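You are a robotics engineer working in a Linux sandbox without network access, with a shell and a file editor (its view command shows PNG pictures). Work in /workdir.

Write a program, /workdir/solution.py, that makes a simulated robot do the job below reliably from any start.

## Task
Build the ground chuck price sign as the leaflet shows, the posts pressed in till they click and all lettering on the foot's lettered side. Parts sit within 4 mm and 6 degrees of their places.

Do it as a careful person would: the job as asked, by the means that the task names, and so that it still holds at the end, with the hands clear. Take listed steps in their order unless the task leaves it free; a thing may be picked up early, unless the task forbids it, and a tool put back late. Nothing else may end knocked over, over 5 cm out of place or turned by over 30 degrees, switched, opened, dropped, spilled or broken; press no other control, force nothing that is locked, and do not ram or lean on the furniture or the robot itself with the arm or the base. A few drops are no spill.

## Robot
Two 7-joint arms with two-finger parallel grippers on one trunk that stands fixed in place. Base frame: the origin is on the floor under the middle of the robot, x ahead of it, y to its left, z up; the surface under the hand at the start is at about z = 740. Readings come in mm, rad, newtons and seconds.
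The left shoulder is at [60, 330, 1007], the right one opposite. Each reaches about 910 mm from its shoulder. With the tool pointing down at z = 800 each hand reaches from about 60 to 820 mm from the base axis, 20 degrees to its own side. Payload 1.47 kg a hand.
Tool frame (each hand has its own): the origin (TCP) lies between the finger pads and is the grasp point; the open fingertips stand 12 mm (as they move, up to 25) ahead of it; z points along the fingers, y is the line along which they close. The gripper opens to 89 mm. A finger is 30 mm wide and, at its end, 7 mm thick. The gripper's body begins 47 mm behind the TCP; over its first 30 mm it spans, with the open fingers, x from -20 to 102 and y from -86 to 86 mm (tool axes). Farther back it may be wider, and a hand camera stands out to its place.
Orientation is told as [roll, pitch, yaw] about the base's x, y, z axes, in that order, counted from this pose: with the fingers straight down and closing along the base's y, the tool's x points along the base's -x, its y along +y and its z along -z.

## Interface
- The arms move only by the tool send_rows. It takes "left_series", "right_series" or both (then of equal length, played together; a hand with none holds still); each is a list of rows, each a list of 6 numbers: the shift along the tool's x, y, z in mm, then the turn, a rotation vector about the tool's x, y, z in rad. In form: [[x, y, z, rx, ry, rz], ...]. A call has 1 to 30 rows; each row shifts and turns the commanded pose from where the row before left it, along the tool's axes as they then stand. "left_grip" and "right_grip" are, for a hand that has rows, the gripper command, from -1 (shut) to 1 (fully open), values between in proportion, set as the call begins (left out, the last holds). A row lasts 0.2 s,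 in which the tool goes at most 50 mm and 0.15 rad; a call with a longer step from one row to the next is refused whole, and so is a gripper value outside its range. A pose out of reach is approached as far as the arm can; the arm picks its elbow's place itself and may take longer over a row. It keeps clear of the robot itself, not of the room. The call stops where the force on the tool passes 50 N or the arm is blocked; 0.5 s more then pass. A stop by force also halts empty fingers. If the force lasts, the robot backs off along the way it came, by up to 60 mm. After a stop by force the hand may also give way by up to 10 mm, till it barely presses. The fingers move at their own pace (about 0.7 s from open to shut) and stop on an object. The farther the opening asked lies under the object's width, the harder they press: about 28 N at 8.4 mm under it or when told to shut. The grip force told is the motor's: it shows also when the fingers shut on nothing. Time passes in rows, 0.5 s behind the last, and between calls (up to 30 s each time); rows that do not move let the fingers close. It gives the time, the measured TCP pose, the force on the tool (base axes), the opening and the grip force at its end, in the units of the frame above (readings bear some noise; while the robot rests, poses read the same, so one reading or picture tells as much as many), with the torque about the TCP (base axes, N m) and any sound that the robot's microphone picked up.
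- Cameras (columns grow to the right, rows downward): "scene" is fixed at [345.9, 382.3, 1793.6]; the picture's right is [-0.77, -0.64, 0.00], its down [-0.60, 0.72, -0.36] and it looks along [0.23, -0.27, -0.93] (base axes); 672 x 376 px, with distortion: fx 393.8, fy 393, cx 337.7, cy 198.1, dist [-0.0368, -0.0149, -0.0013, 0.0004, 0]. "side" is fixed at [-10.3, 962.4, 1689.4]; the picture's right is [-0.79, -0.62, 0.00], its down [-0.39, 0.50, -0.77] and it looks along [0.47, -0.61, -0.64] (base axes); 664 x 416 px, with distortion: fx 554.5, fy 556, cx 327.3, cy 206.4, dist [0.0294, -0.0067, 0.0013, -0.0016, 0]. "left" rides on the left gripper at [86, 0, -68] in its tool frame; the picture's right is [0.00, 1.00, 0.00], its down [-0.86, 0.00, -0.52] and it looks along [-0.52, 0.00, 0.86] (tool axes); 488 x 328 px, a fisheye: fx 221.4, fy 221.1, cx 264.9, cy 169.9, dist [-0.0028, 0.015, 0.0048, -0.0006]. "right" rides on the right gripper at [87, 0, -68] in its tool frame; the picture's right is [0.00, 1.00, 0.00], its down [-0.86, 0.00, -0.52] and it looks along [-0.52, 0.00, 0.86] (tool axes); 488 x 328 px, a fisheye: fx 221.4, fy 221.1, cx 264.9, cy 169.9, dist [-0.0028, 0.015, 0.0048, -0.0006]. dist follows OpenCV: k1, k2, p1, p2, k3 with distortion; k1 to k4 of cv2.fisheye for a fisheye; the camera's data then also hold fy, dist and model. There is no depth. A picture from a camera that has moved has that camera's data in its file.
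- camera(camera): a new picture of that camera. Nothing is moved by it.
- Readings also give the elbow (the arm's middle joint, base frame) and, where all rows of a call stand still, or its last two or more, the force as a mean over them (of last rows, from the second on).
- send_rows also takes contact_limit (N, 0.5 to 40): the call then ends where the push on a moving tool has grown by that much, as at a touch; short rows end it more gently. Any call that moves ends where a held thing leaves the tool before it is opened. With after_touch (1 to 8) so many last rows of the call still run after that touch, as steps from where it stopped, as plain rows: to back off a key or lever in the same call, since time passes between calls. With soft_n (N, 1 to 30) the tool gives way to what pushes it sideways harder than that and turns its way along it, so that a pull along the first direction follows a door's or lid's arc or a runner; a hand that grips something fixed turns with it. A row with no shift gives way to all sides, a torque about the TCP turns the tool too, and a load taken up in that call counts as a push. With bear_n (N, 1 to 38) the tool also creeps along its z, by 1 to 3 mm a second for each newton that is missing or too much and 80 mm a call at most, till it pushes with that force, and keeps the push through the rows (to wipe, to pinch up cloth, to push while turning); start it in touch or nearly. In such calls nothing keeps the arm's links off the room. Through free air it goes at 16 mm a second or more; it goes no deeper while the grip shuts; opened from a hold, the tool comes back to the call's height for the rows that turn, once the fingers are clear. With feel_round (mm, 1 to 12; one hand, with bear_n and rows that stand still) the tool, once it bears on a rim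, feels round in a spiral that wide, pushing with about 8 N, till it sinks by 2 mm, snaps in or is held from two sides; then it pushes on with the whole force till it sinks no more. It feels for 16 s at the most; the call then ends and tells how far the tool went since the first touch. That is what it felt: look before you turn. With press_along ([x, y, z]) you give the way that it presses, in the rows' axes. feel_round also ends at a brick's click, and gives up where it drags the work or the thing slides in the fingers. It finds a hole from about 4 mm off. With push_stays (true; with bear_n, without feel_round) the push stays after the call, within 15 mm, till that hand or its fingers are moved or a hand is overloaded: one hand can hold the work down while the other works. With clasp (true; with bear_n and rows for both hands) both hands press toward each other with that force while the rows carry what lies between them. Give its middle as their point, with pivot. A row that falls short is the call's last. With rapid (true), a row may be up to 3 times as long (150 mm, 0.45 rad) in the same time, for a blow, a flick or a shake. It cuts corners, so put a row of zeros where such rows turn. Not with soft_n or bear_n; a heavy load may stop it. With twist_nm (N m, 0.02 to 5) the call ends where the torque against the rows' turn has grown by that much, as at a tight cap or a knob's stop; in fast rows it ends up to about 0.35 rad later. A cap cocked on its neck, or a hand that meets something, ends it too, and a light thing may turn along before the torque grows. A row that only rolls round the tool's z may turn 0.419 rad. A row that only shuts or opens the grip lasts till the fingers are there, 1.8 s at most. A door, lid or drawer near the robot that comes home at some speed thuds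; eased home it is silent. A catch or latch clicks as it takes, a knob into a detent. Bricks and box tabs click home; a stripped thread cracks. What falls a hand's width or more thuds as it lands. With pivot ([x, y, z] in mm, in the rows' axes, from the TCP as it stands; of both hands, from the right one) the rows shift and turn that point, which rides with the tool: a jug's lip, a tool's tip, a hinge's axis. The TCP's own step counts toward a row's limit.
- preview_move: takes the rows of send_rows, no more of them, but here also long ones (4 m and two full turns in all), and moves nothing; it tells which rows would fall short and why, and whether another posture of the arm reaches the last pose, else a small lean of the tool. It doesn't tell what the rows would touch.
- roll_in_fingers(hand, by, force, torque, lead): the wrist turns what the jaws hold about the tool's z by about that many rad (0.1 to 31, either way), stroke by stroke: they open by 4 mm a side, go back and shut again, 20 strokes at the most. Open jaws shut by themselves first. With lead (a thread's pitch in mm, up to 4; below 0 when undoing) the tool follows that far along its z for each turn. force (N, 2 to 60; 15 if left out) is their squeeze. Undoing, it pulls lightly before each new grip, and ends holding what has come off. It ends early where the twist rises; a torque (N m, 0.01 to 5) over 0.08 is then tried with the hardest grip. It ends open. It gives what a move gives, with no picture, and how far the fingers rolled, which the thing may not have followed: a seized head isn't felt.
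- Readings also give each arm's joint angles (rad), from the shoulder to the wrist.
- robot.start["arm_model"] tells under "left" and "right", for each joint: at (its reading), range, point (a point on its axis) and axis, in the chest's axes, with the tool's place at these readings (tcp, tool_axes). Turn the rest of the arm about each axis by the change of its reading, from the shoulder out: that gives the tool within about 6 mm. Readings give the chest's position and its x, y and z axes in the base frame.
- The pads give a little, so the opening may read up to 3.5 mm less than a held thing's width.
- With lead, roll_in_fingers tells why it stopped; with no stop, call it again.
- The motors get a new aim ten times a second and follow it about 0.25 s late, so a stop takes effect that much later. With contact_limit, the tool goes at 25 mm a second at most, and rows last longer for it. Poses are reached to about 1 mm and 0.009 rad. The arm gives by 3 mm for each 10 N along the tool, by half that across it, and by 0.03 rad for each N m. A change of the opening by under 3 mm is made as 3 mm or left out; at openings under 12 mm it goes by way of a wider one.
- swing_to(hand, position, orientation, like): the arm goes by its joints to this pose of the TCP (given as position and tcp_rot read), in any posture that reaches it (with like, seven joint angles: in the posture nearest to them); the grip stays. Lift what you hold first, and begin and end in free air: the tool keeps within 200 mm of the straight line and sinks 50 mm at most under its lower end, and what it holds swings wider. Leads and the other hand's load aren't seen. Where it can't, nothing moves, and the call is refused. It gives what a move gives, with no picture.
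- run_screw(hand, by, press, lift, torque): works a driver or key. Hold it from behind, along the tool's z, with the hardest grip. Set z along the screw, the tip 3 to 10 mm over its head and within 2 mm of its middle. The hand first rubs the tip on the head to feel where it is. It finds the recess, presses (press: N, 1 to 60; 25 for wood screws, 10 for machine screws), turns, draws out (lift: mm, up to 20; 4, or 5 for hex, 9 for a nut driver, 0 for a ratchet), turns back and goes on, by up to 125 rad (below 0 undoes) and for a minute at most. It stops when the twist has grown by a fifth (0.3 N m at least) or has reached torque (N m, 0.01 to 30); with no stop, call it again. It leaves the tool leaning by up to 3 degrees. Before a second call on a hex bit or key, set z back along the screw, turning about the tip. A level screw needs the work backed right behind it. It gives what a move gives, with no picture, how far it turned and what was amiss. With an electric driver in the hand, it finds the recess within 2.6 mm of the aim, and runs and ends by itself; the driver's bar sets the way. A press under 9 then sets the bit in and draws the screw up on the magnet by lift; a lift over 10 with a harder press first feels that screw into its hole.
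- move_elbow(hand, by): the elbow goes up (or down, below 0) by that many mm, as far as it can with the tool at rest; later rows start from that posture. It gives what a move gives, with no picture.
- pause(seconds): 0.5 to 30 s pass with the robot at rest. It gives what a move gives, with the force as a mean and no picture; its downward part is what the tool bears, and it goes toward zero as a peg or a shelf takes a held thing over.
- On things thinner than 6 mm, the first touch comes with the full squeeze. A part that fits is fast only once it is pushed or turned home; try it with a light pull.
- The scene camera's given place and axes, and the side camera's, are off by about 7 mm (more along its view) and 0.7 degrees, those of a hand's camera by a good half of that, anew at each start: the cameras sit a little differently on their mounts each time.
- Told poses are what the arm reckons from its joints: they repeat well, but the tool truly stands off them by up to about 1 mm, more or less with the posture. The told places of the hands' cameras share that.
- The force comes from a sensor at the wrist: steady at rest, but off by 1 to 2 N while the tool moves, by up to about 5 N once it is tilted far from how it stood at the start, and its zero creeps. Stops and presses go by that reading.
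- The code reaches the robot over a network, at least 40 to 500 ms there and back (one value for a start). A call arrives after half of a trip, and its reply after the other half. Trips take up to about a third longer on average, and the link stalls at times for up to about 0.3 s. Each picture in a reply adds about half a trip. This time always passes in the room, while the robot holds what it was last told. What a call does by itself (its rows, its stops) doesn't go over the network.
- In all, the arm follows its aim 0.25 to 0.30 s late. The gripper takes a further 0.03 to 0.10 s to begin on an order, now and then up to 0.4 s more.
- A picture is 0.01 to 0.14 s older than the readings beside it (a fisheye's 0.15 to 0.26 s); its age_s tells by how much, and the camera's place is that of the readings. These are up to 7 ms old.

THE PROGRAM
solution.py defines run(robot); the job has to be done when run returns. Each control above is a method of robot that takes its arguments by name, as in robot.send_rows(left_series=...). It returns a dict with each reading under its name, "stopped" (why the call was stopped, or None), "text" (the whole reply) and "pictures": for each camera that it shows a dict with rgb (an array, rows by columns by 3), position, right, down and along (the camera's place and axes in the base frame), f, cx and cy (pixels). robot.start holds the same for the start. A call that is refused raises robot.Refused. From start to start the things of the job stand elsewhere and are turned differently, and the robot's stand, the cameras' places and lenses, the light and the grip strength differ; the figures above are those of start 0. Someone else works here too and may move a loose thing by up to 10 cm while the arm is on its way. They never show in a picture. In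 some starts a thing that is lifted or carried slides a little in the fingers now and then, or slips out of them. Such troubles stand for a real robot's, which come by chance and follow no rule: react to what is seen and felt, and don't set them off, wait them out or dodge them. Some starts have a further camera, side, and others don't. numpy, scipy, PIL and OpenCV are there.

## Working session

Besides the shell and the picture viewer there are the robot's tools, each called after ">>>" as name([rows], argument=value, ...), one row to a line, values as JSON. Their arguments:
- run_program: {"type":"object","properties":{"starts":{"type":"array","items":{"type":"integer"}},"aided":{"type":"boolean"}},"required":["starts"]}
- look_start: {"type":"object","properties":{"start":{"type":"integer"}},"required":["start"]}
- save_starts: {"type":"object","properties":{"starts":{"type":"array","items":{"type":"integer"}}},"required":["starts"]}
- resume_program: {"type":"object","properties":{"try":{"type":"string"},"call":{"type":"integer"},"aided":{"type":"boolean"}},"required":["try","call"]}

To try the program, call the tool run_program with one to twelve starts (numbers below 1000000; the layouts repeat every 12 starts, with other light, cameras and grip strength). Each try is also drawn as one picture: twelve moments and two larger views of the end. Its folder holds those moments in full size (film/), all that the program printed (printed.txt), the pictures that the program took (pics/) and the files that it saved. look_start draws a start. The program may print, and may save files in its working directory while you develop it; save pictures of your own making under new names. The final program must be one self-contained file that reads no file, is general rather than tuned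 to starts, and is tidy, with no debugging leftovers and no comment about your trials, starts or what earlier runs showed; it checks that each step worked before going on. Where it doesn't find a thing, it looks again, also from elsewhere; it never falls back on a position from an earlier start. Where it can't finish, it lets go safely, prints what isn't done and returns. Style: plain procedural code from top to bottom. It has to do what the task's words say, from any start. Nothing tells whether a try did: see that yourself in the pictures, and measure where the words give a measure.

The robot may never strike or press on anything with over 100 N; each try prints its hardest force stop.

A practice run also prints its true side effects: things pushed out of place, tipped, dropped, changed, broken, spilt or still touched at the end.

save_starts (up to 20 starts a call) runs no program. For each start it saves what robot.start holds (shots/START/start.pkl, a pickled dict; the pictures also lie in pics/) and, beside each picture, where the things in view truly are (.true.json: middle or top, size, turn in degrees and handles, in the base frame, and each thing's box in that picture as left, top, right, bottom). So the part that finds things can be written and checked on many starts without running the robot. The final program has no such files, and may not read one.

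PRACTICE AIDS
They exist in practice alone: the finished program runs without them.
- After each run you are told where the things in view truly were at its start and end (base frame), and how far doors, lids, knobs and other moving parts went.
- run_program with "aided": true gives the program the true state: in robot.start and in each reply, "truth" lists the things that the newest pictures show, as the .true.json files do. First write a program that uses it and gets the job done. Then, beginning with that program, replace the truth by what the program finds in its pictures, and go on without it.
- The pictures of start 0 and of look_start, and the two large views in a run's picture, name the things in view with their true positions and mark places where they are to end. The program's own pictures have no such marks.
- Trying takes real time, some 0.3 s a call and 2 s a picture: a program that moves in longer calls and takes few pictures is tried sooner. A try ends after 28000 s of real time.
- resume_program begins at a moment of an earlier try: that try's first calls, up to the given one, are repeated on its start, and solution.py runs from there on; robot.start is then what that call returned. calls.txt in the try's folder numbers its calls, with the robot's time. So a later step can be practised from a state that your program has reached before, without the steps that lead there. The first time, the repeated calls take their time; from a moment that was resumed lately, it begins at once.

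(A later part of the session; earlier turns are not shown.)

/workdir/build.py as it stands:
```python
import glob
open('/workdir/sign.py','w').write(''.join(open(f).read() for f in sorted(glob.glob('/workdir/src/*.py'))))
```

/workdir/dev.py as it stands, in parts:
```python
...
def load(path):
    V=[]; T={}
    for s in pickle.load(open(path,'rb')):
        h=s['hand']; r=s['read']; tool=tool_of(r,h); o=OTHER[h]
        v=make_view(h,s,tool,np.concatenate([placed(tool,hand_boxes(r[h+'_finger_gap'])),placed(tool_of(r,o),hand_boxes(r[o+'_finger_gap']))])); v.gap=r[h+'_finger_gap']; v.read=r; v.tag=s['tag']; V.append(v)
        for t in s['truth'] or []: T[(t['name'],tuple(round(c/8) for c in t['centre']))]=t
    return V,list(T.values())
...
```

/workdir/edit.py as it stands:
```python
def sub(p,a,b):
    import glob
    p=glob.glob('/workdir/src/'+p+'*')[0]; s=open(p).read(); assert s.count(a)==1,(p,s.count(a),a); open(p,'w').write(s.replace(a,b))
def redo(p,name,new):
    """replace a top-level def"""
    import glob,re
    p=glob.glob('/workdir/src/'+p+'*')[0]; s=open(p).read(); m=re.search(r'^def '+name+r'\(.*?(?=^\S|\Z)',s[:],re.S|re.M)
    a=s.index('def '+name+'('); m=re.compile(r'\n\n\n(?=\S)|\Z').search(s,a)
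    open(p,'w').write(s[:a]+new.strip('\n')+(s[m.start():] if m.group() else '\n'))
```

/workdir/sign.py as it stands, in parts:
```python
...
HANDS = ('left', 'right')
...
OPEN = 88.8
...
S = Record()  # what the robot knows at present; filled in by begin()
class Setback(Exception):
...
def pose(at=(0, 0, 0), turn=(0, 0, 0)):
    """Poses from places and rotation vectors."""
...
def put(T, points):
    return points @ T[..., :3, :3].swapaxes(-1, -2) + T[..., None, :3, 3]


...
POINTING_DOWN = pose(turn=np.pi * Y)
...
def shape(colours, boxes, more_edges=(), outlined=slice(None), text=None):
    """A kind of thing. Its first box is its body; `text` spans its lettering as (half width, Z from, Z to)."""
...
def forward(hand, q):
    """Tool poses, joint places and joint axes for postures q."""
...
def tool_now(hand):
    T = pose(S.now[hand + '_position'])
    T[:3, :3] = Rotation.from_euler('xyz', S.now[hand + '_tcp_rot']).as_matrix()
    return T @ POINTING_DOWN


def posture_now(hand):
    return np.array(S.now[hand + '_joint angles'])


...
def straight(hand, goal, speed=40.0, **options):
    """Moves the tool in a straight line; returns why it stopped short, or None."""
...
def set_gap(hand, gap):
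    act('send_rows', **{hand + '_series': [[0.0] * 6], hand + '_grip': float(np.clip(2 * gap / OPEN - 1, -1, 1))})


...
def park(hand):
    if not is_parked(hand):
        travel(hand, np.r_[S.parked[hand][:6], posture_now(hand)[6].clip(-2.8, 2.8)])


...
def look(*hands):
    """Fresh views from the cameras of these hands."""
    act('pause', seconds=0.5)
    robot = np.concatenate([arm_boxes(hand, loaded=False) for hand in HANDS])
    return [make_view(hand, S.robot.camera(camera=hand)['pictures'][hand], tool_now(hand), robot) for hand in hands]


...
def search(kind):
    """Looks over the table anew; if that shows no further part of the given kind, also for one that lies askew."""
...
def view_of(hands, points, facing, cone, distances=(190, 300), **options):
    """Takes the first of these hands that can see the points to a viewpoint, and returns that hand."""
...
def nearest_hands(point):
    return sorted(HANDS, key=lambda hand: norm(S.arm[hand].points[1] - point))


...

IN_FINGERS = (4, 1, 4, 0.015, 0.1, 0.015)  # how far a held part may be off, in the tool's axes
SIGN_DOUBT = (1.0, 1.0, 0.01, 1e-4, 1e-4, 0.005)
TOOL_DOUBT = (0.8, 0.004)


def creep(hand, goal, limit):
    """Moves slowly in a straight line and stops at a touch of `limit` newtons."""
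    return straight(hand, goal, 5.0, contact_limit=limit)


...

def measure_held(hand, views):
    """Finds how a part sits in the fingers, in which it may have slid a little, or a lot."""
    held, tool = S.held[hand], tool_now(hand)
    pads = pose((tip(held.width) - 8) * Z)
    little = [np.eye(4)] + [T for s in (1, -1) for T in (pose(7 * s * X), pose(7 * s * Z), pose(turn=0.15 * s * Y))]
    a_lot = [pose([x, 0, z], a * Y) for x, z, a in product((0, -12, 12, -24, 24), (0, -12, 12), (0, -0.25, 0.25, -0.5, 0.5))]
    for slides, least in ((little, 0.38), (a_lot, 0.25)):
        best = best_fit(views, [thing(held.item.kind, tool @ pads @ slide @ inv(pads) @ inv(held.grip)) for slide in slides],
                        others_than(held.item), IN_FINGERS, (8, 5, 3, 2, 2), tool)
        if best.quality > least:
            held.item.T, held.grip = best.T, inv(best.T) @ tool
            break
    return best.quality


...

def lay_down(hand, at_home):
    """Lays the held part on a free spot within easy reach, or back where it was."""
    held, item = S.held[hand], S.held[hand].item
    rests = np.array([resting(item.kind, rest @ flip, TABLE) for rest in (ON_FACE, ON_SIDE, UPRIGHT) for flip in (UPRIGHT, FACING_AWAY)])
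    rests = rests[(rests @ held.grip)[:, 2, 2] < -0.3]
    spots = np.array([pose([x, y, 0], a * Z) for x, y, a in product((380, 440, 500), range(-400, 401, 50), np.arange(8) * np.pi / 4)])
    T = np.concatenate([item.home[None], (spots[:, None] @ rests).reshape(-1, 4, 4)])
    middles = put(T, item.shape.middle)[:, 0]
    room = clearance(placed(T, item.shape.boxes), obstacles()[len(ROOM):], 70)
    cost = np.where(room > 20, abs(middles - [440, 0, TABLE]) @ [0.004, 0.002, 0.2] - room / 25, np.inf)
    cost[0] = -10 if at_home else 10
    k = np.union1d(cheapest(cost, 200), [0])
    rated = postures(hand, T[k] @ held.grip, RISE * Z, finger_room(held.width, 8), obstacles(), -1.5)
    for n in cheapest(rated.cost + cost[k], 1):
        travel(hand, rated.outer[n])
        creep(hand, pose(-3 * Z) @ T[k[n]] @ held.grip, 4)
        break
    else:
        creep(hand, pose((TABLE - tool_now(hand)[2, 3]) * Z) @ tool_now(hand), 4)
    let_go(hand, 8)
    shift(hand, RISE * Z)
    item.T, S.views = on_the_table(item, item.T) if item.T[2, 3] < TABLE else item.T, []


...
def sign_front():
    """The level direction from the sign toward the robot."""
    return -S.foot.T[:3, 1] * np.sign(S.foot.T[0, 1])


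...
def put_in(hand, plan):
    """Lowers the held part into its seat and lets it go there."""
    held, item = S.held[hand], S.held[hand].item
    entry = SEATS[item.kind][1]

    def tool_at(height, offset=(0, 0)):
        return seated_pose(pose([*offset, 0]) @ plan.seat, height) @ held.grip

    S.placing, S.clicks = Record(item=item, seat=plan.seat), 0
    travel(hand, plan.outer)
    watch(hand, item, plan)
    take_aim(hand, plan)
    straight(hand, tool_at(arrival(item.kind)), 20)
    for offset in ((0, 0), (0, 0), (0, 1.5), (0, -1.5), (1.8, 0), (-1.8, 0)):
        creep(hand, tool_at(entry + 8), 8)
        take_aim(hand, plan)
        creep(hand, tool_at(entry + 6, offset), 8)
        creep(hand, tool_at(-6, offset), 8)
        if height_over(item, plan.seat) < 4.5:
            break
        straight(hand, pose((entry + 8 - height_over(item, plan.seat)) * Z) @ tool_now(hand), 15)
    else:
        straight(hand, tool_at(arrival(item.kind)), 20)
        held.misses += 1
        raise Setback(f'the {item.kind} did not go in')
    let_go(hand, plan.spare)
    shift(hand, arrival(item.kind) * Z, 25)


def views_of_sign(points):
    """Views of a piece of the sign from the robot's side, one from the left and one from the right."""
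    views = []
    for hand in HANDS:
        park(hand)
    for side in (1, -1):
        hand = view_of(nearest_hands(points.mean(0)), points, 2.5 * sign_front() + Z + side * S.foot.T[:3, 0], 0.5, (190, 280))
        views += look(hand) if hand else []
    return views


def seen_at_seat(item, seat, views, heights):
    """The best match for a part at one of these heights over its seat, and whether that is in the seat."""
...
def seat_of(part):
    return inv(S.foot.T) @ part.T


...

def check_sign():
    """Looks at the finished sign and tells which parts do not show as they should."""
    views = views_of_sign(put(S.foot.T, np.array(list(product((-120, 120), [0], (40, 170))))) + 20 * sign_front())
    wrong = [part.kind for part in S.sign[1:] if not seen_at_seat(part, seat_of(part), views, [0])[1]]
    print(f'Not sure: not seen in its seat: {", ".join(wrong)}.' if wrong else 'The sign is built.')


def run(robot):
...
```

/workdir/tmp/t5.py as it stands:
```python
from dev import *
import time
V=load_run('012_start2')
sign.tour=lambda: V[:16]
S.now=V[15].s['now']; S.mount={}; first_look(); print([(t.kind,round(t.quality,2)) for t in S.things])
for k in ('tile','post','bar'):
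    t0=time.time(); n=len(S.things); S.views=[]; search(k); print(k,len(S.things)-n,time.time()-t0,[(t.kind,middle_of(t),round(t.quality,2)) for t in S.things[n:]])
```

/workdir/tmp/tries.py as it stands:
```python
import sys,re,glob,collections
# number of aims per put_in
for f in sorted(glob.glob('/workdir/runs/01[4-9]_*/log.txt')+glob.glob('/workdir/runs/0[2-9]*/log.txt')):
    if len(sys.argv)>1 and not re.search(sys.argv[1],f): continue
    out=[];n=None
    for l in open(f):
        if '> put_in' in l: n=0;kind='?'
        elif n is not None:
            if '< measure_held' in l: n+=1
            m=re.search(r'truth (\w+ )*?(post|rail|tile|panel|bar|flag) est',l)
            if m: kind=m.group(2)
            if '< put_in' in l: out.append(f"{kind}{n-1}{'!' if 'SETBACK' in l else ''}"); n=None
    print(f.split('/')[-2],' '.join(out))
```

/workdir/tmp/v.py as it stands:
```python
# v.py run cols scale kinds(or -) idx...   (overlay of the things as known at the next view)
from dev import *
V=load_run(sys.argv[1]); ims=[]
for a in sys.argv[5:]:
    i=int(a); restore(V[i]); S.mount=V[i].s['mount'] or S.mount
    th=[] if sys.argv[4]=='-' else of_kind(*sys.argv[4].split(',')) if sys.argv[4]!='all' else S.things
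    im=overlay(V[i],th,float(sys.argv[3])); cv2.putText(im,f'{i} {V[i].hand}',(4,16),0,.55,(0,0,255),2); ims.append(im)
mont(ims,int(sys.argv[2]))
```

```bash
cd /workdir && cat > tmp/e6.py <<'E'
from edit import *
sub('h_',"IN_FINGERS = (4, 1, 4, 0.015, 0.1, 0.015)","IN_FINGERS = (4, 1, 4, 0.012, 0.1, 0.007)")
sub('h_','''def measure_held(hand, views):
    """Finds how a part sits in the fingers, in which it may have slid a little, or a lot."""
    held, tool = S.held[hand], tool_now(hand)
    pads = pose((tip(held.width) - 8) * Z)
''','''def squared(item, grip):
    """A grip with the part flat and centred between the pads."""
    closing, at = np.round(grip[:3, 1]), grip[:3, 3]
    square = pose(turn=np.cross(grip[:3, 1], closing)) @ grip
    square[:3, 3] = at - closing * ((at - item.shape.middle) @ closing)
    return square


def measure_held(hand, views):
    """Finds how a part sits in the fingers, in which it may have slid a little, or a lot."""
    held, tool = S.held[hand], tool_now(hand)
    pads, grip = pose((tip(held.width) - 8) * Z), squared(held.item, held.grip)
''')
sub('h_',"tool @ pads @ slide @ inv(pads) @ inv(held.grip)) for slide in slides]","tool @ pads @ slide @ inv(pads) @ inv(grip)) for slide in slides]")
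sub('h_',"TOOL_DOUBT = (0.8, 0.004)\n","TOOL_DOUBT = (0.8, 0.004)\n# Tries at setting a part into an opening: how far aside of the aim, and with how many newtons.\nPROBES = ((0, 0, 8), (0, 0, 11), (0, 1.5, 13), (0, -1.5, 13), (1.8, 0, 13), (-1.8, 0, 13))\n")
sub('h_',"    for offset in ((0, 0), (0, 0), (0, 1.5), (0, -1.5), (1.8, 0), (-1.8, 0)):\n","    for *offset, force in PROBES:\n")
sub('h_',"creep(hand, tool_at(-6, offset), 8)","creep(hand, tool_at(-6, offset), force)")
sub('h_',"""        creep(hand, pose(-3 * Z) @ T[k[n]] @ held.grip, 4)
        break
""","""        set_down(hand, T[k[n]] @ held.grip)
        break
""")
sub('h_','''def lay_down(hand, at_home):''','''def set_down(hand, goal):
    """Lowers the tool till its load rests; if that stops on the rim of a holder's pocket, it feels about."""
    for *offset, force in PROBES:
        creep(hand, pose([*offset, -3]) @ goal, force / 2)
        height = tool_now(hand)[2, 3] - goal[2, 3]
        if height < 6:
            return
        straight(hand, pose([*offset, height + 5]) @ goal)


def lay_down(hand, at_home):''')
E
python tmp/e6.py; ./lg 015_start24 985 1000 | grep view; ./lg 015_start29 992 1004 | grep view; cat src/c_*.py | sed -n '/^def thing/,$p'
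```

```text
 @ view 147 left call 745
 @ view 148 left call 748
 @ view 148 left call 745
 @ view 149 left call 748
def thing(kind, T):
    return Record(kind=kind, shape=SHAPES[kind], T=T, home=T, sign=None, sided=False, quality=0.0, seen=0.0, tried=[])


def middle_of(item):
    return put(item.T, item.shape.middle)[0]


def boxes_of(things):
    return np.concatenate([np.zeros((0, 5, 4))] + [placed(t.T, t.shape.boxes) for t in things])


def nearest_edges(view, pixels, normals, reach):
    """How far along each normal the picture's nearest strong edge lies, and its contrast."""
    steps = np.arange(-reach - 3, reach + 3.01, 0.5)
    across = np.arange(-2, 3)[:, None, None] * (normals[:, ::-1] * [1, -1])[:, None, None]
    profile = sample(view.light, pixels[:, None, None] + steps[:, None] * normals[:, None, None] + across).mean(1)
    slope, contrast = (norm(ndimage.gaussian_filter1d(p, 1.5, axis=1, order=1), axis=-1)
                       for p in (profile, 295 * np.sqrt(profile)))
    peak = (slope[:, 1:-1] >= slope[:, :-2]) & (slope[:, 1:-1] > slope[:, 2:]) & (abs(steps[1:-1]) <= reach)
    k = (np.sqrt(contrast[:, 1:-1]) * peak * np.exp(-0.5 * (steps[1:-1] / reach) ** 2)).argmax(1) + 1
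    n = np.arange(len(pixels))
    before, at, after = slope[n, k - 1], slope[n, k], slope[n, k + 1]
    offset = steps[k] + np.clip(0.25 * (before - after) / np.minimum(before - 2 * at + after, -1e-6), -0.5, 0.5)
    return offset, contrast[n, k] * peak.any(1)


def visible_edges(view, item, screens):
    """The edge points of a thing that should show in a view: place, direction, and the span of a face beside
    the edge that is too narrow in the picture for its two edges to be told apart."""
    camera, edges = camera_of(view), item.shape.edges
    edges = edges[in_picture(view, project(view, put(inv(camera) @ item.T, edges[:, :3])))]
    points, along, face_a, face_b, (width_a, width_b, is_rim) = *np.split(edges[:, :12], 4, 1), edges[:, 12:].T
    to_eye = (inv(item.T) @ camera)[:3, 3] - points
    lengthwise, front_a, front_b = ((unit(to_eye) * v).sum(1) for v in (along, face_a, face_b))
    least = 4.5 * norm(to_eye, axis=1) / view.focal[0]
    narrow_a, narrow_b = ((f > 0) & (f * w < least) for f, w in ((front_a, width_a), (front_b, width_b)))
    outline = (front_a > 0) != (front_b > 0)
    crease = (front_a > 0) & (front_b > 0) & ~narrow_a & ~narrow_b
    shown = np.where(is_rim, front_a > 0.45, outline | crease) & (abs(lengthwise) < 0.95)
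    span = -(narrow_a * width_a)[:, None] * face_b - (narrow_b * width_b)[:, None] * face_a
    probes = put(item.T, points + np.where(is_rim[:, None], 2.4 * face_a, 0.4 * (face_a + face_b)))[shown]
    eye = camera[:3, 3]
    hidden = blocked(eye, probes, boxes_of([item])) | blocked(eye, probes, screens, 0.3)
    hidden |= blocked(eye, probes, view.robot, 2.0)
    return np.c_[points, along, span * (1 - is_rim[:, None])][shown][~hidden]


def edge_terms(view, to_camera, edges, reach):
    """Offsets between drawn and seen edges, their weights, and how they change as the points move in camera axes."""
    points, R = put(to_camera, edges[:, :3]), to_camera[:3, :3]
    pixels = project(view, points)
    slopes = np.stack([project(view, points + 0.01 * axis) - pixels for axis in (X, Y, Z)], -1) / 0.01
    tangent = np.einsum('nij,nj->ni', slopes, edges[:, 3:6] @ R.T)
    normals = unit(tangent[:, ::-1] * [1, -1])
    pull = np.einsum('ni,nij->nj', normals, slopes)
    span = (pull @ R * edges[:, 6:9]).sum(1)
    offset, contrast = nearest_edges(view, pixels, normals, reach + 1)
    offset -= np.clip(offset, np.minimum(span, 0), np.maximum(span, 0))
    worth = np.minimum(1, 0.8 * norm(tangent, axis=1))
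    strength = worth * np.clip(contrast / 8, 0, 1) ** 2
    return Record(offset=offset, points=points, pixels=pixels, pull=pull, worth=worth, match=strength * np.exp(-offset ** 2),
                  weight=2 * strength / (1 + (4 * offset / reach) ** 2) / (1 + span ** 2 / 2))


def motion_rows(T, terms):
    """How the offsets change as the frame whose pose in camera axes is T shifts and turns along its own axes."""
    pull = terms.pull @ T[:3, :3]
    return np.c_[pull, np.cross(put(inv(T), terms.points), pull)]


def screens_near(item, eyes, others):
    """Those boxes of other things that may stand between a thing and one of the eyes."""
    boxes = boxes_of([t for t in others if t is not item])
    middle = np.broadcast_to(middle_of(item), (len(eyes), 3))
    sights = rods(middle, np.array(eyes), norm(item.shape.size) / 2)
    return boxes[clearance(boxes[:, None], sights) < 10] if len(boxes) else boxes


def fit(views, groups, others=(), reaches=(6, 4, 3, 2, 2), slack=(0, 0)):
    """Moves groups of things until their edges lie on the edges in the views, and notes how well each then fits.

    A group is (things, doubt): its things move as one, about the middle of the first, and `doubt` gives how far
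    it may be off along and about that thing's axes. The views' poses may shift and turn by `slack`.
    """
    items = [t for things, _ in groups for t in things]
    eyes = [camera_of(v)[:3, 3] for v in views]
    screens = {id(t): screens_near(t, eyes, [o for o in others if all(o is not i for i in items)]) for t in items}
    slacks = {id(v.slack): v.slack for v in views}
    doubts = [d for _, d in groups] + [np.repeat(slack, 3) + 1e-5] * len(slacks)
    stiffness = 1 / np.concatenate(doubts).astype(float) ** 2
    moved = np.zeros(len(stiffness))
    for reach in reaches:
        H, g = np.diag(stiffness), -stiffness * moved
        for k, (things, _) in enumerate(groups):
            pivot = things[0].T @ pose(things[0].shape.middle)
            for item in things:
                around = np.concatenate([screens[id(item)], boxes_of([t for t in items if t is not item])])
                found = expected = 0.0
                for view in views:
                    n = len(groups) + list(slacks).index(id(view.slack))
                    edges, from_base = visible_edges(view, item, around), inv(camera_of(view))
                    if len(edges) < 3:
                        continue
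                    terms = edge_terms(view, from_base @ item.T, edges, reach)
                    J = np.c_[motion_rows(from_base @ pivot, terms), -motion_rows(inv(S.mount[view.hand]), terms)]
                    index = np.r_[6 * k:6 * k + 6, 6 * n:6 * n + 6]
                    H[np.ix_(index, index)] += J.T @ (J * terms.weight[:, None])
                    g[index] += J.T @ (terms.weight * terms.offset)
                    found, expected = found + terms.match.sum(), expected + terms.worth.sum()
                item.quality, item.seen = found / (expected + 3), expected
        change = np.linalg.solve(H, g)
        moved += change
        for (things, _), d in zip(groups, change.reshape(-1, 6)):
            pivot = things[0].T @ pose(things[0].shape.middle)
            for item in things:
                item.T = pivot @ pose(d[:3], d[3:]) @ inv(pivot) @ item.T
        for give, d in zip(slacks.values(), change.reshape(-1, 6)[len(groups):]):
            give.T = give.T @ pose(d[:3], d[3:])


def finger_outline(gap):
    """Points and directions along the outline of the fingers, as their own camera sees it."""
    g, t = gap / 2, tip(gap) - 1.4
    lines = [([-14.8, g, t - 32], [-14.8, g, t - 3]), ([-11, g, t], [11, g, t]), ([14.8, g + 2.5, t], [14.8, g + 4.5, t]),
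             ([15.3, g + 7.3, t - 10], [15.3, g + 7.3, t - 2]), ([15.3, g + 11.6, t - 25], [15.3, g + 11.6, t - 17])]
    lines = np.concatenate([np.array(lines) * [1, side, 1] for side in (-1, 1)])
    return np.array([np.r_[p, unit(b - a), 0, 0, 0] for a, b in lines
                     for p in np.linspace(a, b, max(2, int(norm(b - a) / 2.5)))])


def find_mount(views, gap):
    """Where a camera truly sits on its hand, from the outline of the fingers in several of its views."""
    blend = Record(**{**vars(views[0]), 'light': np.mean([v.light for v in views], 0)})
    outline, stiffness, results = finger_outline(gap), 1 / np.repeat([5, 0.004], 3) ** 2, []
    for guess in product((-9, -3, 3, 9), repeat=3):
        mount = MOUNT @ pose(guess)
        for reach in (8, 6, 4, 3, 2, 2):
            terms = edge_terms(blend, inv(mount), outline, reach)
            J = -motion_rows(np.eye(4), terms)
            d = np.linalg.solve(np.diag(stiffness) + J.T @ (J * terms.weight[:, None]),
                                J.T @ (terms.weight * terms.offset) - stiffness * step_between(MOUNT, mount))
            mount = mount @ pose(d[:3], d[3:])
        results.append((terms.weight.mean(), mount))
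    return max(results, key=lambda r: r[0])[1]
```

```bash
cd /workdir && ./py tmp/v.py 015_start24 2 1.6 rail,flag,bar 147 148; cat dev.py
```

```text
import sys; sys.path.insert(0,'/workdir')
import pickle, numpy as np, cv2, sign
from sign import *
np.set_printoptions(suppress=True,linewidth=200,precision=2)
def tool_of(r,h):
    T=pose(r[h+'_position']); T[:3,:3]=Rotation.from_euler('xyz',r[h+'_tcp_rot']).as_matrix()@POINTING_DOWN[:3,:3]; return T
def load(path):
    V=[]; T={}
    for s in pickle.load(open(path,'rb')):
        h=s['hand']; r=s['read']; tool=tool_of(r,h); o=OTHER[h]
        v=make_view(h,s,tool,np.concatenate([placed(tool,hand_boxes(r[h+'_finger_gap'])),placed(tool_of(r,o),hand_boxes(r[o+'_finger_gap']))])); v.gap=r[h+'_finger_gap']; v.read=r; v.tag=s['tag']; V.append(v)
        for t in s['truth'] or []: T[(t['name'],tuple(round(c/8) for c in t['centre']))]=t
    return V,list(T.values())
def kind_of(n):
    for a,b in(('holder',n),(' round','spare panel'),('panel','panel'),('tile','tile'),('post','post'),('rail','rail'),('bar','bar'),('flag','flag'),('foot','foot'),('leaflet','leaflet')):
        if a in n: return b
def true_thing(t):
    k=kind_of(t['name'])
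    if k not in SHAPES: return None
    T=pose(t['centre'],np.radians(t['yaw'])*Z)@pose(turn=np.radians(t['tilt'])*X)@pose(-SHAPES[k].middle)
    b=thing(k,T); b.name=t['name']; return b
def overlay(v,things,sc=2,crop=None,gam=.7):
    im=cv2.resize((255*v.rgb[:,:,::-1]**gam).astype(np.uint8),None,fx=sc,fy=sc,interpolation=cv2.INTER_CUBIC)
    for t in things:
        e=visible_edges(v,t,boxes_of([o for o in things if o is not t]))
        if len(e)<1: continue
        tm=edge_terms(v,inv(camera_of(v))@t.T,e,2)
        for p,w in zip(tm.pixels,tm.match/tm.worth): cv2.circle(im,tuple(int(round(x*16)) for x in (p+.5)*sc-.5),11,(0,255,0) if w>.4 else (255,0,255),-1,cv2.LINE_AA,4)
    return np.ascontiguousarray(im[::-1,::-1])
def mont(ims,cols,out='/workdir/tmp/a.png'):
    ims=list(ims)
    while len(ims)%cols: ims.append(np.zeros_like(ims[0]))
    cv2.imwrite(out,np.vstack([np.hstack(ims[i:i+cols]) for i in range(0,len(ims),cols)]))
def load_run(d):
    """views of a run made with wrap.py"""
    d=d if '/' in d else __import__('glob').glob(f'/workdir/runs/{d}*')[0]
    sh=pickle.load(open(d+'/views.pkl','rb')); st=pickle.load(open(d+'/start.pkl','rb'))
    class R: start=st
    begin(R); V=[]
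    for n,s in enumerate(sh):
        v=make_view(s['hand'],s['picture'],s['tool'],s['robot']); v.s=s; v.n=n; V.append(v)
    S.mount=dict(sh[-1]['mount']); S.table_colour=dict(sh[-1]['colour'])
    return V
def restore(v):
    s=v.s; S.now=s['now']; S.things=[]; S.sign=[]
    for k,T,sg,sd,built,q in s['things']:
        t=thing(k,T); t.sign=sg; t.sided=sd; t.quality=q; t.home=T; S.things.append(t)
        if built: S.sign.append(t)
    S.foot=of_kind('foot')[0] if S.things else None; S.held=dict.fromkeys(HANDS)
    for h,(k,g,w) in s['held'].items():
        S.held[h]=Record(item=min(loose(k),key=lambda t:norm(t.T-tool_now(h)@inv(g))),grip=g,width=w)
def truths(v): return [b for b in map(true_thing,v.s['truth'] or []) if b]
```

View /workdir/tmp/a.png

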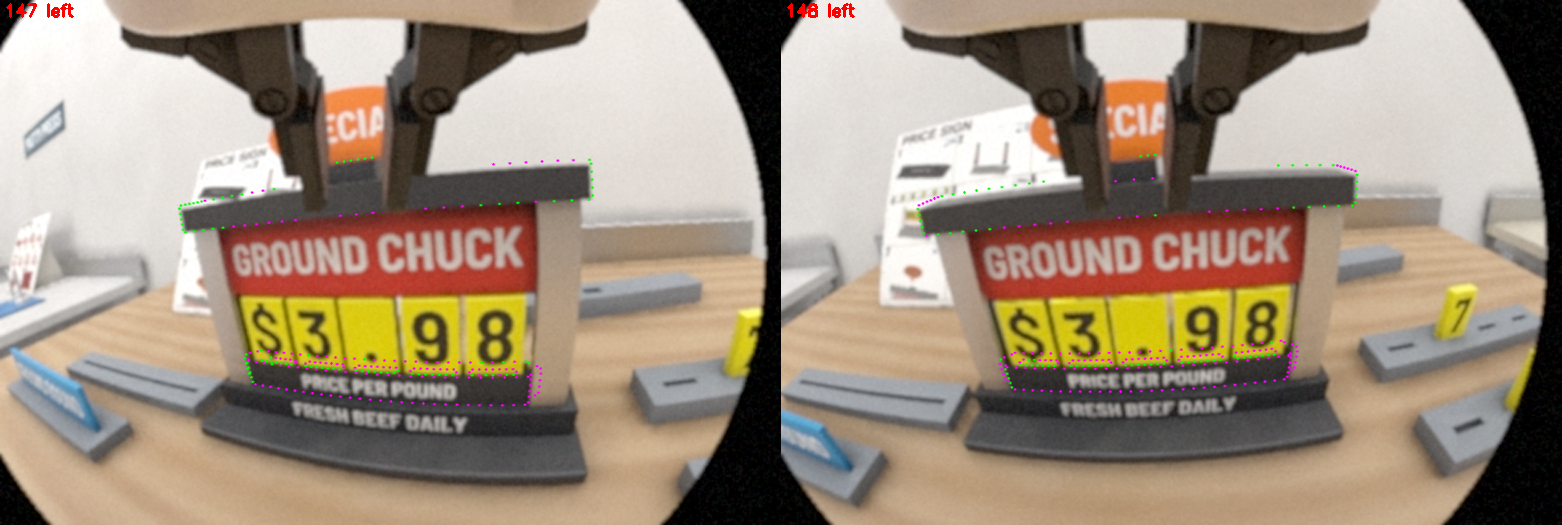

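```bash
cd /workdir && cat > tmp/e7.py <<'E'
from edit import *
redo('i_','check_sign','''def check_sign():
    """Looks at the finished sign and tells which parts do not show as they should. The rail shows by its tiles."""
    outline = [[-120, 0, 50], [120, 0, 50], [-120, 0, 175], [120, 0, 175], [-40, 0, 215], [0, 0, 235], [40, 0, 215]]
    views = views_of_sign(put(S.foot.T, np.array(outline)) + 20 * sign_front(), (250, 330))
    wrong = [part.kind for part in S.sign[1:] if part.kind != 'rail' and not seen_at_seat(part, seat_of(part), views, [0])[1]]
    print(f'Not sure: not seen in its seat: {", ".join(wrong)}.' if wrong else 'The sign is built.')
''')
redo('h_','views_of_sign','''def views_of_sign(points, distances=(190, 280)):
    """Views of a piece of the sign from the robot's side, one from the left and one from the right."""
    views = []
    for hand in HANDS:
        park(hand)
        set_gap(hand, OPEN)
    for side in (1, -1):
        hand = view_of(nearest_hands(points.mean(0)), points, 2.5 * sign_front() + Z + side * S.foot.T[:3, 0], 0.5, distances)
        views += look(hand) if hand else []
    return views
''')
E
python tmp/e7.py; python build.py; python tmp/lint.py; ./lgs 015_start28 "examine <post .728 -383 755. q0.80" 60 | tail -42;  ./lgs 015_start28 "slipped" 45
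```

```text
unused []
S unset set() lines 2006 longest 139
578  < measure_held 0.75
579  truth grooved post est-true [0.64 0.6 0.1] yaw -89.0 tilt 0 est yaw 90.4 tilt 0.4
580 < put_in SETBACK the post has slid in the fingers
581 > put_in right {cost=0.00 spare=14.00}
589  < measure_held 0.80
590  truth grooved post est-true [0.56 0.63 -0.59] yaw -89.0 tilt 0 est yaw 90.6 tilt 0.1
597  < measure_held 0.73
598  truth grooved post est-true [-0.08 0.73 -1.09] yaw -90.0 tilt 0 est yaw 90.4 tilt 0.4
604 > check_seat <post [608 -114 834] q0.50> .
609  seat? post True q0.70 [-0.89 -0.27 -1.03 -0.08 0.06 0.42]
611 > press_home <post [608 -113 834] q0.50>
626 > examine <rail [651 280 751] q0.85>
635  < settle 0.84 <rail [652 280 751] q0.84>
636  ink rail ['0.268 d0.55 s1.00', None] rail
638  truth price rail est-true [0.06 0.8 0.] yaw -94.0 tilt 0 est yaw -94.2 tilt 0.0
639 < plan_pick {cost=1.08 hand=left width=18.00 spare=14.00} <rail rail [652 280 751] q0.84>
640 > pick_up <rail rail [652 280 751] q0.84> {cost=1.08 hand=left width=18.00 spare=14.00}
650 > put_in left {cost=0.56 spare=14.00}
660  < measure_held 0.58
661  truth price rail est-true [0.63 -0.05 -0.04] yaw -90.0 tilt 0 est yaw -89.5 tilt 0.4
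668  < measure_held 0.58
669  truth price rail est-true [1.21 -0.34 0.58] yaw -90.0 tilt 0 est yaw -90.0 tilt 0.6
676 > check_seat <rail rail [608 0.83 787] q0.84> .
681  seat? rail True q0.59 [-0.9 0.54 1.18 1.26 -0.2 -0.17]
686 > examine <tile [329 -69.72 746] q0.81>
694  < settle 0.74 <tile [329 -69.42 746] q0.74>
695  ink tile ['0.006 d0.93 s1.00', None] None
697  truth figure eight tile est-true [-0.46 0.58 0.17] yaw -44.0 tilt 90 est yaw -44.2 tilt 90.0
698 < plan_pick {cost=6.12 hand=left width=36.00 spare=14.00} <tile [329 -69.42 746] q0.74>
699 > pick_up <tile [329 -69.42 746] q0.74> {cost=6.12 hand=left width=36.00 spare=14.00}
711 > show left
719  < measure_held 0.68
720  truth figure eight tile est-true [-0.06 -0.71 -0.76] yaw 143 tilt 110 est yaw 141 tilt 111
721  ink tile ['0.523 d1.24 s0.99', None] 8
723 < plan_handover {width=12.00}
724 > hand_over left {width=12.00}
734  < measure_held 0.61
735  truth figure eight tile est-true [0.98 -0.23 -0.33] yaw -9.0 tilt 42 est yaw -9.1 tilt 42.1
742 > put_in right {cost=0.31 spare=14.00}
751  < measure_held 0.79
752  truth figure eight tile est-true [0.1 -0.04 -0.07] yaw -90.0 tilt 1 est yaw -89.9 tilt 0.4
759  < measure_held 0.80
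1002 < put_in SETBACK the tile slipped out of the left hand
1003 > check_seat <tile . [529 49.1 1013] q0.76> .
1008  seat? tile False q0.16 [-0.27 -0.79 11.82 0.5 -0.09 -0.04]
1018  seat? tile False q0.11 [-0.48 3.47 0.39 -1.53 0.13 0.03]
1019 < check_seat SETBACK the tile is not in its seat
1072  < take_stock {}
1073  stock foot:0.54 leaflet:0.53 panel:0.80 panel holder:0.80 spare panel:0.87 panel holder:0.91 flag:0.63 flag holder:0.75 tile:0.79 tile:0.83 tile
1074 > examine <tile [449 203 746] q0.85>
1085  < settle 0.72 <tile [449 204 746] q0.72>
1086  ink tile ['0.002 d1.01 s1.00', None] None
1088  truth point tile est-true [-0.22 1.03 -0.] yaw 169 tilt 90 est yaw 169 tilt 90.0
1089 < plan_pick {cost=7.13 hand=right width=36.00 spare=7} <tile [449 204 746] q0.72>
1090 > pick_up <tile [449 204 746] q0.72> {cost=7.13 hand=right width=36.00 spare=7}
1104 > show right
1113  < measure_held 0.40
1114  truth point tile est-true [0.06 -1.53 4.83] yaw 6.0 tilt 176 est yaw 6.2 tilt 173
1115  ink tile ['0.176 d1.27 s0.99', '0.078 d1.56 s0.98'] None
1117 > show right
1122  < measure_held 0.45
1123  truth point tile est-true [5.67 -16.03 -8.76] yaw 22.0 tilt 177 est yaw 22.0 tilt 171
1124  ink tile ['0.147 d1.14 s0.97', '0.172 d1.56 s0.99'] None
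1126 > lay_down right
1128 < lay_down SETBACK the tile slipped out of the right hand
1185  < take_stock {}
1186  stock foot:0.54 leaflet:0.53 panel:0.80 panel holder:0.80 spare panel:0.87 panel holder:0.91 flag:0.63 flag holder:0.75 tile:0.79 tile:0.83 tile
1187 > examine <tile [390 7.44 746] q0.84>
1198  < settle 0.75 <tile [391 7.74 746] q0.75>
1199  ink tile ['0.002 d0.92 s1.00', None] None
1201  truth point tile est-true [0.27 0.74 -0.] yaw 35.0 tilt 90 est yaw 34.6 tilt 90.0
1202 < plan_pick {cost=6.10 hand=right width=36.00 spare=14.00} <tile [391 7.74 746] q0.75>
1203 > pick_up <tile [391 7.74 746] q0.75> {cost=6.10 hand=right width=36.00 spare=14.00}
1216 > show right
1225  < measure_held 0.68
1226  truth point tile est-true [1.1 0.34 0.1] yaw -1.0 tilt 118 est yaw -1.2 tilt 117
1227  ink tile ['0.171 d1.24 s1.00', None] .
1229 < plan_handover {width=12.00}
1230 > hand_over right {width=12.00}
1237  < measure_held 0.64
1238  truth point tile est-true [0.66 1.08 -0.88] yaw 146 tilt 74 est yaw 145 tilt 73.1
1245 > put_in left {cost=0.44 spare=14.00}
1256  < measure_held 0.84
1257  truth point tile est-true [-0.2 1.77 0.25] yaw -90.0 tilt 1 est yaw -90.0 tilt 0.4
1264  < measure_held 0.71
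1265  truth point tile est-true [-0.54 0.7 0.95] yaw -90.0 tilt 0 est yaw -89.9 tilt 0.5
1271 > check_seat <tile . [608 1.2 819] q0.75> .
```

```bash
cd /workdir && grep -h "left the tool" runs/01[45]*/log.txt | cut -c1-260; ./lg 015_start28 1090 1128 | grep -E "#" | cut -c1-150; cat src/d_*.py
```

```text
 # 277 send_ l [ 376.4 -250.7  805.3] F [-0.2  0.2  0.3] gap 0.0 n14 contact_limit=20 stopped in row 7 (left hand): the held thing left the tool; the commanded pose is now the measured one
 # 794 swing l [ 620.   109.4 1052.8] F [-0.2 -1.   1. ] gap 0.0 dq0.03 stopped (left hand): the held thing left the tool; the commanded pose is now the measured one heard: thud
 # 778 swing l [ 532.8   41.4 1055.1] F [ 0.3  0.8 -0.5] gap 0.0 dq0.32 stopped (left hand): the held thing left the tool; the commanded pose is now the measured one heard: thud
 # 898 send_ r [427.7 -81.3 898.7] F [-0.2  0.4  5.7] gap 0.0 n30 contact_limit=4 stopped in row 13 (right hand): the held thing left the tool; the commanded pose is now the measured one heard: thud
 # 871 send_ r [300.1 -559.7 1039.8] F [0.4 -0.5 -0.3] gap 43.2 n1 
 # 872 swing l [472.6 324.6 916.7] F [0. -0.3 -1.4] gap 88.9 dq0.02 
 # 873 swing l [439.9 420.1 960.8] F [0. -0.1 -1.1] gap 88.9 dq0.05 
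 # 874 swing l [380.5 501.2 1002.1] F [-0.3 -0.5 -1.3] gap 88.9 dq0.03 
 # 875 swing l [300. 559.3 1040.5] F [-0.2 -0.2 -1.] gap 88.9 dq0.05 
 # 876 swing r [374.7 -300.8 934.5] F [-0.6 -0.7 1.4] gap 43.2 dq0.16 
 # 877 swing r [447.6 193.8 837.] F [1. -0.5 0.] gap 43.2 dq0.03 
 # 880 send_ r [447.1 194.8 837.1] F [1.1 -0.9 -0.4] gap 43.2 n1 
 # 881 send_ r [447.2 196.3 768.] F [0.6 -0.6 0.] gap 43.2 n14 contact_limit=6 
 # 882 send_ r [447.2 196.3 768.2] F [0.7 -0.8 -0.1] gap 36.0 n1 
 # 883 send_ r [446.4 195.3 837.7] F [0.9 -0.4 -0.5] gap 36.0 n14 contact_limit=20 
 # 884 swing r [446. 125.5 838.4] F [1. -0.5 -0.8] gap 36.0 dq0.01 
 # 885 swing r [449.7 -70.6 970.5] F [0.6 0.5 5.1] gap 36.0 dq0.02 
 # 886 swing l [398.7 446.3 1017.4] F [-0.3 -0.2 -1.] gap 88.9 dq0.01 
 # 887 swing l [460.6 311.7 1009.] F [-0.3 0. -1.4] gap 88.9 dq0.02 
 # 888 swing l [487.5 171.7 1008.6] F [-0.4 -0.2 -1.2] gap 88.9 dq0.15 
 # 889 swing l [482.4 34.2 1008.6] F [-0.8 0.3 -1.] gap 88.9 dq0.06 
 # 893 swing r [427.6 -81.1 959.8] F [0.4 0.6 5.5] gap 36.0 dq0.03 
 # 894 swing l [455.4 30.5 971.4] F [-0.9 -0.2 -0.7] gap 88.9 dq0.01 
 # 898 send_ r [427.7 -81.3 898.7] F [-0.2 0.4 5.7] gap 0.0 n30 contact_limit=4 stopped in row 13 (right hand): the held thing left the tool; the comm


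# ---------------------------------------------------------------- finding things

COLOURS = ('table', 'black', 'grey', 'white', 'yellow', 'orange', 'red', 'blue', 'any')
CELL = 4.0
LAYERS = 18
WHOLE_TABLE = ((230, -680), (990, 760))
# How things may rest: a turn from upright, and a height over the table for those that stand in a holder.
UPRIGHT, ON_FACE, ON_SIDE, ON_HEAD = pose(turn=np.pi / 2 * np.array([0 * X, X, Y, 2 * Y]))
RESTS = {'tile': ((ON_FACE, 0), (UPRIGHT, 0), (UPRIGHT, 9), (ON_SIDE, 0), (ON_HEAD, 0)),
         'flag': ((UPRIGHT, 9), (UPRIGHT, 0), (ON_FACE, 0)), 'panel': ((UPRIGHT, 8), (UPRIGHT, 0), (ON_FACE, 0)),
         'rail': ((UPRIGHT, 0), (ON_FACE, 0), (ON_HEAD, 0)), 'bar': ((UPRIGHT, 0), (ON_FACE, 0)),
         'post': ((ON_FACE, 0), (ON_SIDE, 0)), 'spare panel': ((UPRIGHT, 8),)}
ON_TABLE = (4, 4, 0.01, 1e-4, 1e-4, 0.1)
ANYHOW = (3, 3, 3, 0.1, 0.1, 0.1)


def bits(colours):
    return sum(1 << COLOURS.index(c) for c in colours)


def log_colours(view):
    return np.log(cv2.GaussianBlur(view.rgb, (0, 0), 0.7) + 0.02)


def table_colour(views):
    """The bare table's colour in one camera, as the commonest colour where the table lies."""
    points = np.array(list(product(range(300, 800, 20), range(-500, 500, 20), [TABLE])))
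    values = []
    for view in views:
        pixels = project(view, put(inv(camera_of(view)), points))
        values.append(sample(log_colours(view), pixels[in_picture(view, pixels)]))
    return np.median(np.concatenate(values), 0)


def labels_of(view):
    """For each pixel the colours it may be, as bits; none where the robot is in the way."""
    if view.labels is None:
        r, g, b = np.moveaxis(log_colours(view) - S.table_colour[view.hand], -1, 0)
        warm, cool = r - g, b - g
        plain = (abs(warm + 0.15) < 0.2) & (cool > 0.15) & (cool < 0.45)
        tests = [(abs(warm) < 0.085) & (abs(cool) < 0.15) & (r > -0.75), (r < -0.68) & (abs(warm) < 0.35) & (cool > -0.25),
                 plain & (r > -1.15) & (r < 0.1), plain & (r > -0.15), (cool < -0.3) & (warm < 0.06),
                 (warm > 0.16) & (warm < 0.68) & (cool < -0.1), (warm > 0.5) & (cool > -0.3), warm < -0.45, r > -np.inf]
        height, width = r.shape
        pixels = np.mgrid[1.5:width:4, 1.5:height:4].T
        camera = camera_of(view)
        far = put(camera, 900 * pixel_rays(view, pixels.reshape(-1, 2)))
        free = in_picture(view, pixels) & ~blocked(camera[:3, 3], far, view.robot, 2.0).reshape(pixels.shape[:2])
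        free = np.kron(free, np.ones((4, 4), int))[:height, :width]
        view.labels = (sum(test << k for k, test in enumerate(np.array(tests, int))) * free).astype(np.uint16)
    return view.labels


def labels_at(view, points):
    camera = camera_of(view)
    local = put(inv(camera).astype(np.float32), points)
    u, v = np.moveaxis(np.rint(project(view, local)).astype(int), -1, 0)
    labels = labels_of(view)
    return labels[v.clip(0, labels.shape[0] - 1), u.clip(0, labels.shape[1] - 1)] * (norm(local, axis=-1) < 750)


def scan(views, zone):
    """What each view shows at each cell of the space just over a zone of the table."""
    xs, ys = (np.arange(low, high, CELL) for low, high in zip(*zone))
    cells = np.stack(np.meshgrid(xs, ys, TABLE + CELL * (np.arange(LAYERS) + 0.5), indexing='ij'), -1).astype(np.float32)
    return Record(views=views, cells=cells, labels=np.array([labels_at(view, cells) for view in views]))


def evidence(space, colours, known):
    """How well the views agree that a cell is filled with these colours, leaving out what known things explain."""
    def count(mask):
        return (space.labels & mask > 0).sum(0, dtype=np.float32)
    votes = (count(bits(colours)) - 1.5 * count(bits(['table']))) / np.maximum(count(bits(['any'])), 2)
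    for item in known:
        near = norm(space.cells[:, :, 0] - middle_of(item), axis=-1) < 0.6 * norm(item.shape.size)
        room = 4 if set(item.shape.colours) & set(colours) else 0
        votes[near] *= distance_to(space.cells[near], boxes_of([item])).min(-1) > room
    return votes.clip(-0.3, 1)


def resting(kind, rest, height):
    """The pose of a thing that rests at this height with its middle over the origin."""
    T = rest @ pose(-SHAPES[kind].middle)
    return pose([0, 0, height - put(T, corners(SHAPES[kind].boxes))[:, 2].min()]) @ T


def template(kind, T):
    """Points just within each of a resting thing's four sides, and points just outside them."""
    boxes = placed(T, SHAPES[kind].boxes)
    low, high = corners(boxes).min(0), corners(boxes).max(0)
    high[2] = min(high[2], TABLE + (CELL if kind == 'leaflet' else CELL * LAYERS))
    inside, outside = [], []
    for out in (X, -X, Y, -Y):
        points = np.random.default_rng(0).uniform(low, high, (1500, 3))
        points += (max(low @ out, high @ out) - 2.9 - points @ out)[:, None] * out
        points = points[distance_to(points, boxes).min(1) < 0][:28]
        inside, outside = inside + list(points), outside + list(points + 9 * out)
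    return np.array(inside), np.array(outside)


def guesses(space, votes, kind, T, most=4):
    """The likeliest places and turns for a thing in a given resting pose, each with a score."""
    seeds = np.argwhere(ndimage.maximum_filter(votes[:, :, :12].max(-1) > 0.45, 3))
    if not len(seeds):
        return []
    seeds = seeds[::1 + len(seeds) // 8000]
    margin = int(norm(SHAPES[kind].size) / 2 / CELL) + 5
    padded = np.pad(votes, ((margin, margin), (margin, margin), (0, 0)))
    strides = np.array([padded.shape[1] * LAYERS, LAYERS, 1])
    first = (seeds + margin) @ strides[:2]
    turns = pose(turn=np.arange(0, np.pi, 8 / SHAPES[kind].size.max())[:, None] * Z)
    inside, outside = template(kind, T)
    weights = np.r_[np.full(len(inside), 1 / len(inside)), np.full(len(outside), -0.6 / len(outside))]
    offsets = np.floor((put(turns, np.r_[inside, outside]) - TABLE * Z) / CELL + [0.5, 0.5, 0]).astype(int) @ strides
    scores = np.array([padded.ravel()[first[:, None] + o] @ weights.astype(np.float32) for o in offsets])
    out = []
    for _ in range(most):
        turn, seed = np.unravel_index(scores.argmax(), scores.shape)
        if scores[turn, seed] > 0.2:
            out.append((scores[turn, seed], thing(kind, pose(space.cells[(*seeds[seed], 0)] * [1, 1, 0]) @ turns[turn] @ T)))
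        scores[:, norm(seeds - seeds[seed], axis=1) * CELL < 25] = 0
    return out


def colour_share(views, item, others):
    """How much of a thing's surface in view has the thing's colour rather than the table's."""
    b = item.shape.boxes[0]
    local = np.array([p for p in product((-1, -0.7, -0.25, 0.25, 0.7, 1), repeat=3) if np.sum(np.abs(p) == 1) == 1])
    points = put(item.T @ b[:4], local * b[4, :3] + 0.3 * np.trunc(local))
    screens = np.concatenate([boxes_of([item]), screens_near(item, [camera_of(v)[:3, 3] for v in views], others)])
    labels = np.concatenate([labels_at(v, points[~blocked(camera_of(v)[:3, 3], points, screens)]) for v in views])
    return np.sum(labels & bits(item.shape.colours) > 0) / (np.sum(labels > 0) + 1)


def best_views(views, item, most=5):
    middle = middle_of(item)
    showing = [v for v in views if in_picture(v, project(v, put(inv(camera_of(v)), middle)))[0]]
    ends = corners(boxes_of([item])[:1])
    return sorted(showing, key=lambda v: norm(camera_of(v)[:3, 3] - middle)
                  * (1 + blocked(camera_of(v)[:3, 3], ends, v.robot).mean()))[:most]


def in_own_axes(item, doubt, frame=UPRIGHT):
    """A doubt along and about a frame's axes, told in the thing's axes."""
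    return np.sqrt(((item.T[:3, :3].T @ frame[:3, :3]) ** 2 @ np.reshape(doubt, (2, 3)).T ** 2).T.ravel())


def about_middle(item, motion):
    """A thing's pose after a motion that is given in the base's axes, about the thing's middle."""
    middle = pose(middle_of(item))
    return middle @ motion @ inv(middle) @ item.T


def stands_raised(item):
    return item.T[2, 2] > 0.99 and TABLE + 6 < item.T[2, 3] < TABLE + 11


def holder_under(item, kind):
    return thing(kind, pose([*item.T[:2, 3], TABLE], np.arctan2(item.T[1, 0], item.T[0, 0]) * Z))


def best_fit(views, candidates, others, doubt, reaches=(5, 3, 2, 2), frame=UPRIGHT):
    """Fits each candidate on its own and returns the one that matches the views best; in doubt, the first."""
    for item in candidates:
        around = list(others) + ([holder_under(item, 'tile holder')] if stands_raised(item) else [])
        fit(views, [([item], in_own_axes(item, doubt, frame))], around, reaches)
        if item.kind != 'post':
            item.quality *= min(1, 0.3 + colour_share(views, item, around))
    return max(candidates, key=lambda t: (t.quality * (1.06 if t is candidates[0] else 1) - 0.25) * (t.seen + 10))


def has_room(item, known):
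    """Whether a thing keeps out of the known things; only a holder may have something in it."""
    solid = [k for k in known if ('holder' in k.kind) == ('holder' in item.kind) or 'foot' in (k.kind, item.kind)]
    return clearance(boxes_of([item]), boxes_of(solid)) > -2.5


def askew_rests(kind):
    """How a fallen part may lie: on top of something, or with an edge or an end on it."""
    size = SHAPES[kind].size
    tilts = [a * X for a in np.radians([15, 35, 55, 72, 108, 125, 145, 165])]
    rests = [(pose(turn=turn), height) for turn in tilts for height in (0, 12)]
    rests += [(pose(turn=side * np.arctan(rise / size[0]) * Y) @ ON_FACE, height)
              for side, rise, height in product((-1, 1), (12, 22, 34), (0, 12))]
    rests += [(pose(turn=side * np.arctan(rise / size[2]) * X) @ ON_FACE, 0)
              for side, rise in product((-1, 1), (14, 28)) if size[2] > 100]
    return rests + [(rest, height) for rest in (ON_FACE, ON_SIDE) for height in (0, 12, 20, 36)]


def find(space, kinds, known, least=0.45, askew=False):
    """The best match in a scanned space for one of these kinds of thing, or None."""
    votes = evidence(space, SHAPES[kinds[0]].colours, known)
    found = [(score, item, (kind, n)) for kind in kinds
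             for n, (rest, height) in enumerate(askew_rests(kind) if askew else RESTS.get(kind, [(UPRIGHT, 0)]))
             for score, item in guesses(space, votes, kind, resting(kind, rest, TABLE + height))]
    found.sort(key=lambda guess: -guess[0])
    matches = []
    while found and len(matches) < (5 if askew else 1):
        top, leader, _ = found[0]
        here = [norm(middle_of(item) - middle_of(leader)) < 45 for _, item, _ in found]
        best_per_rest = {}
        for (score, item, rest), near in zip(found, here):
            if near and score > 0.6 * top:
                best_per_rest.setdefault(rest, item)
        rivals = list(best_per_rest.values())[:14]
        rivals += [thing(t.kind, about_middle(t, FACING_AWAY)) for t in rivals if abs(t.T[2, 2]) < 0.99]
        found = [guess for guess, near in zip(found, here) if not near]
        best = best_fit(best_views(space.views, leader), rivals, known, ANYHOW if askew else ON_TABLE)
        if best.quality > least and has_room(best, known):
            matches.append((best.quality + top, best))
    return max(matches, key=lambda match: match[0], default=(0, None))[1]


def posts_in(holder, views, known):
    """The posts that stand in a holder, the likeliest first."""
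    posts = [thing('post', holder.T @ pose([x, 0, 8])) for x in range(-112, 113, 4)]
    for post in posts:
        fit(best_views(views, post, 4), [([post], (1.5, 0.1, 0.1, 1e-3, 1e-3, 1e-3))], known, (2, 2))
    posts.sort(key=lambda t: -t.quality)
    return [t for k, t in enumerate(posts) if all(norm(middle_of(t) - middle_of(o)) > 30 for o in posts[:k])]


def true_up_mounts(views, item):
    """Turns each camera about the fingers until all its views agree on where a thing lies on the table."""
    shared = {hand: Record(T=np.eye(4)) for hand in HANDS}
    for view in views:
        view.slack = shared[view.hand]
    fit(views, [([item], in_own_axes(item, ON_TABLE))], reaches=(5, 4, 3, 3, 2, 2), slack=(0.2, 0.005))
    for hand in HANDS:
        S.mount[hand] = shared[hand].T @ S.mount[hand]
    for view in views:
        view.slack = Record(T=np.eye(4))
```

```bash
cd /workdir && cat > inject.py <<'E'
"""dev only: drops a carried part at a chosen share of a swing"""
import os, re, json, numpy as np, sign
from sign import *
def install(W,P):
    start=re.search(r'start(\d+)',os.getcwd()).group(1)
    plan={k:list(v) for k,v in json.load(open('/workdir/inject.json')).get(start,{}).items()}
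    if not plan: return
    real=P.r
    class R:
        start=real.start; Refused=real.Refused
        def __getattr__(s,n): return getattr(real,n)
        def swing_to(s,**k):
            h=k['hand']; held=S.held[h]; p=held and plan.get(held.item.kind)
            if p:
                p[0]-=1
                if p[0]==0:
                    q=posture_now(h)+p[1]*(np.array(k['like'])-posture_now(h)); T=forward(h,q[None])[0][0]
                    try: real.swing_to(hand=h,position=T[:3,3].tolist(),orientation=Rotation.from_matrix((T@POINTING_DOWN)[:3,:3]).as_euler('xyz').tolist(),like=q.tolist())
                    except real.Refused as e: W.log('inject refused',e)
                    real.send_rows(**{h+'_series':[[0.]*6],h+'_grip':min(1,2*(held.width+12)/OPEN-1)})
                    real.pause(seconds=0.5)
                    r=real.send_rows(**{h+'_series':[[0.]*6],h+'_grip':-1.0}); N=W.N; N[0]+=3
                    W.log('INJECT drop',held.item.kind,r[h+'_position']); print('inject',held.item.kind,np.round(r[h+'_position']))
                    return {**r,'stopped':'the held thing left the tool'}
            return real.swing_to(**k)
    P.r=R()
E
cat > inject.json <<'E'
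{"30":{"post":[1,0.6],"panel":[1,0.5]},"31":{"rail":[1,0.6],"flag":[1,0.5]},"32":{"bar":[1,0.9],"flag":[2,1.0]},
"33":{"panel":[1,1.0],"post":[1,0.1]},"34":{"rail":[1,1.0],"tile":[4,0.5]},"35":{"flag":[1,0.1],"panel":[1,0.1]}}
E
python build.py; ./py tmp/t5.py 2>&1 | tail -3
```

```text
tile 0 7.212514162063599 []
post 1 20.5925612449646 [('post', array([818.87, 474.15, 765.82]), np.float64(0.52))]
bar 1 20.02026867866516 [('bar', array([570.06,  32.69, 774.51]), np.float64(0.37))]
```

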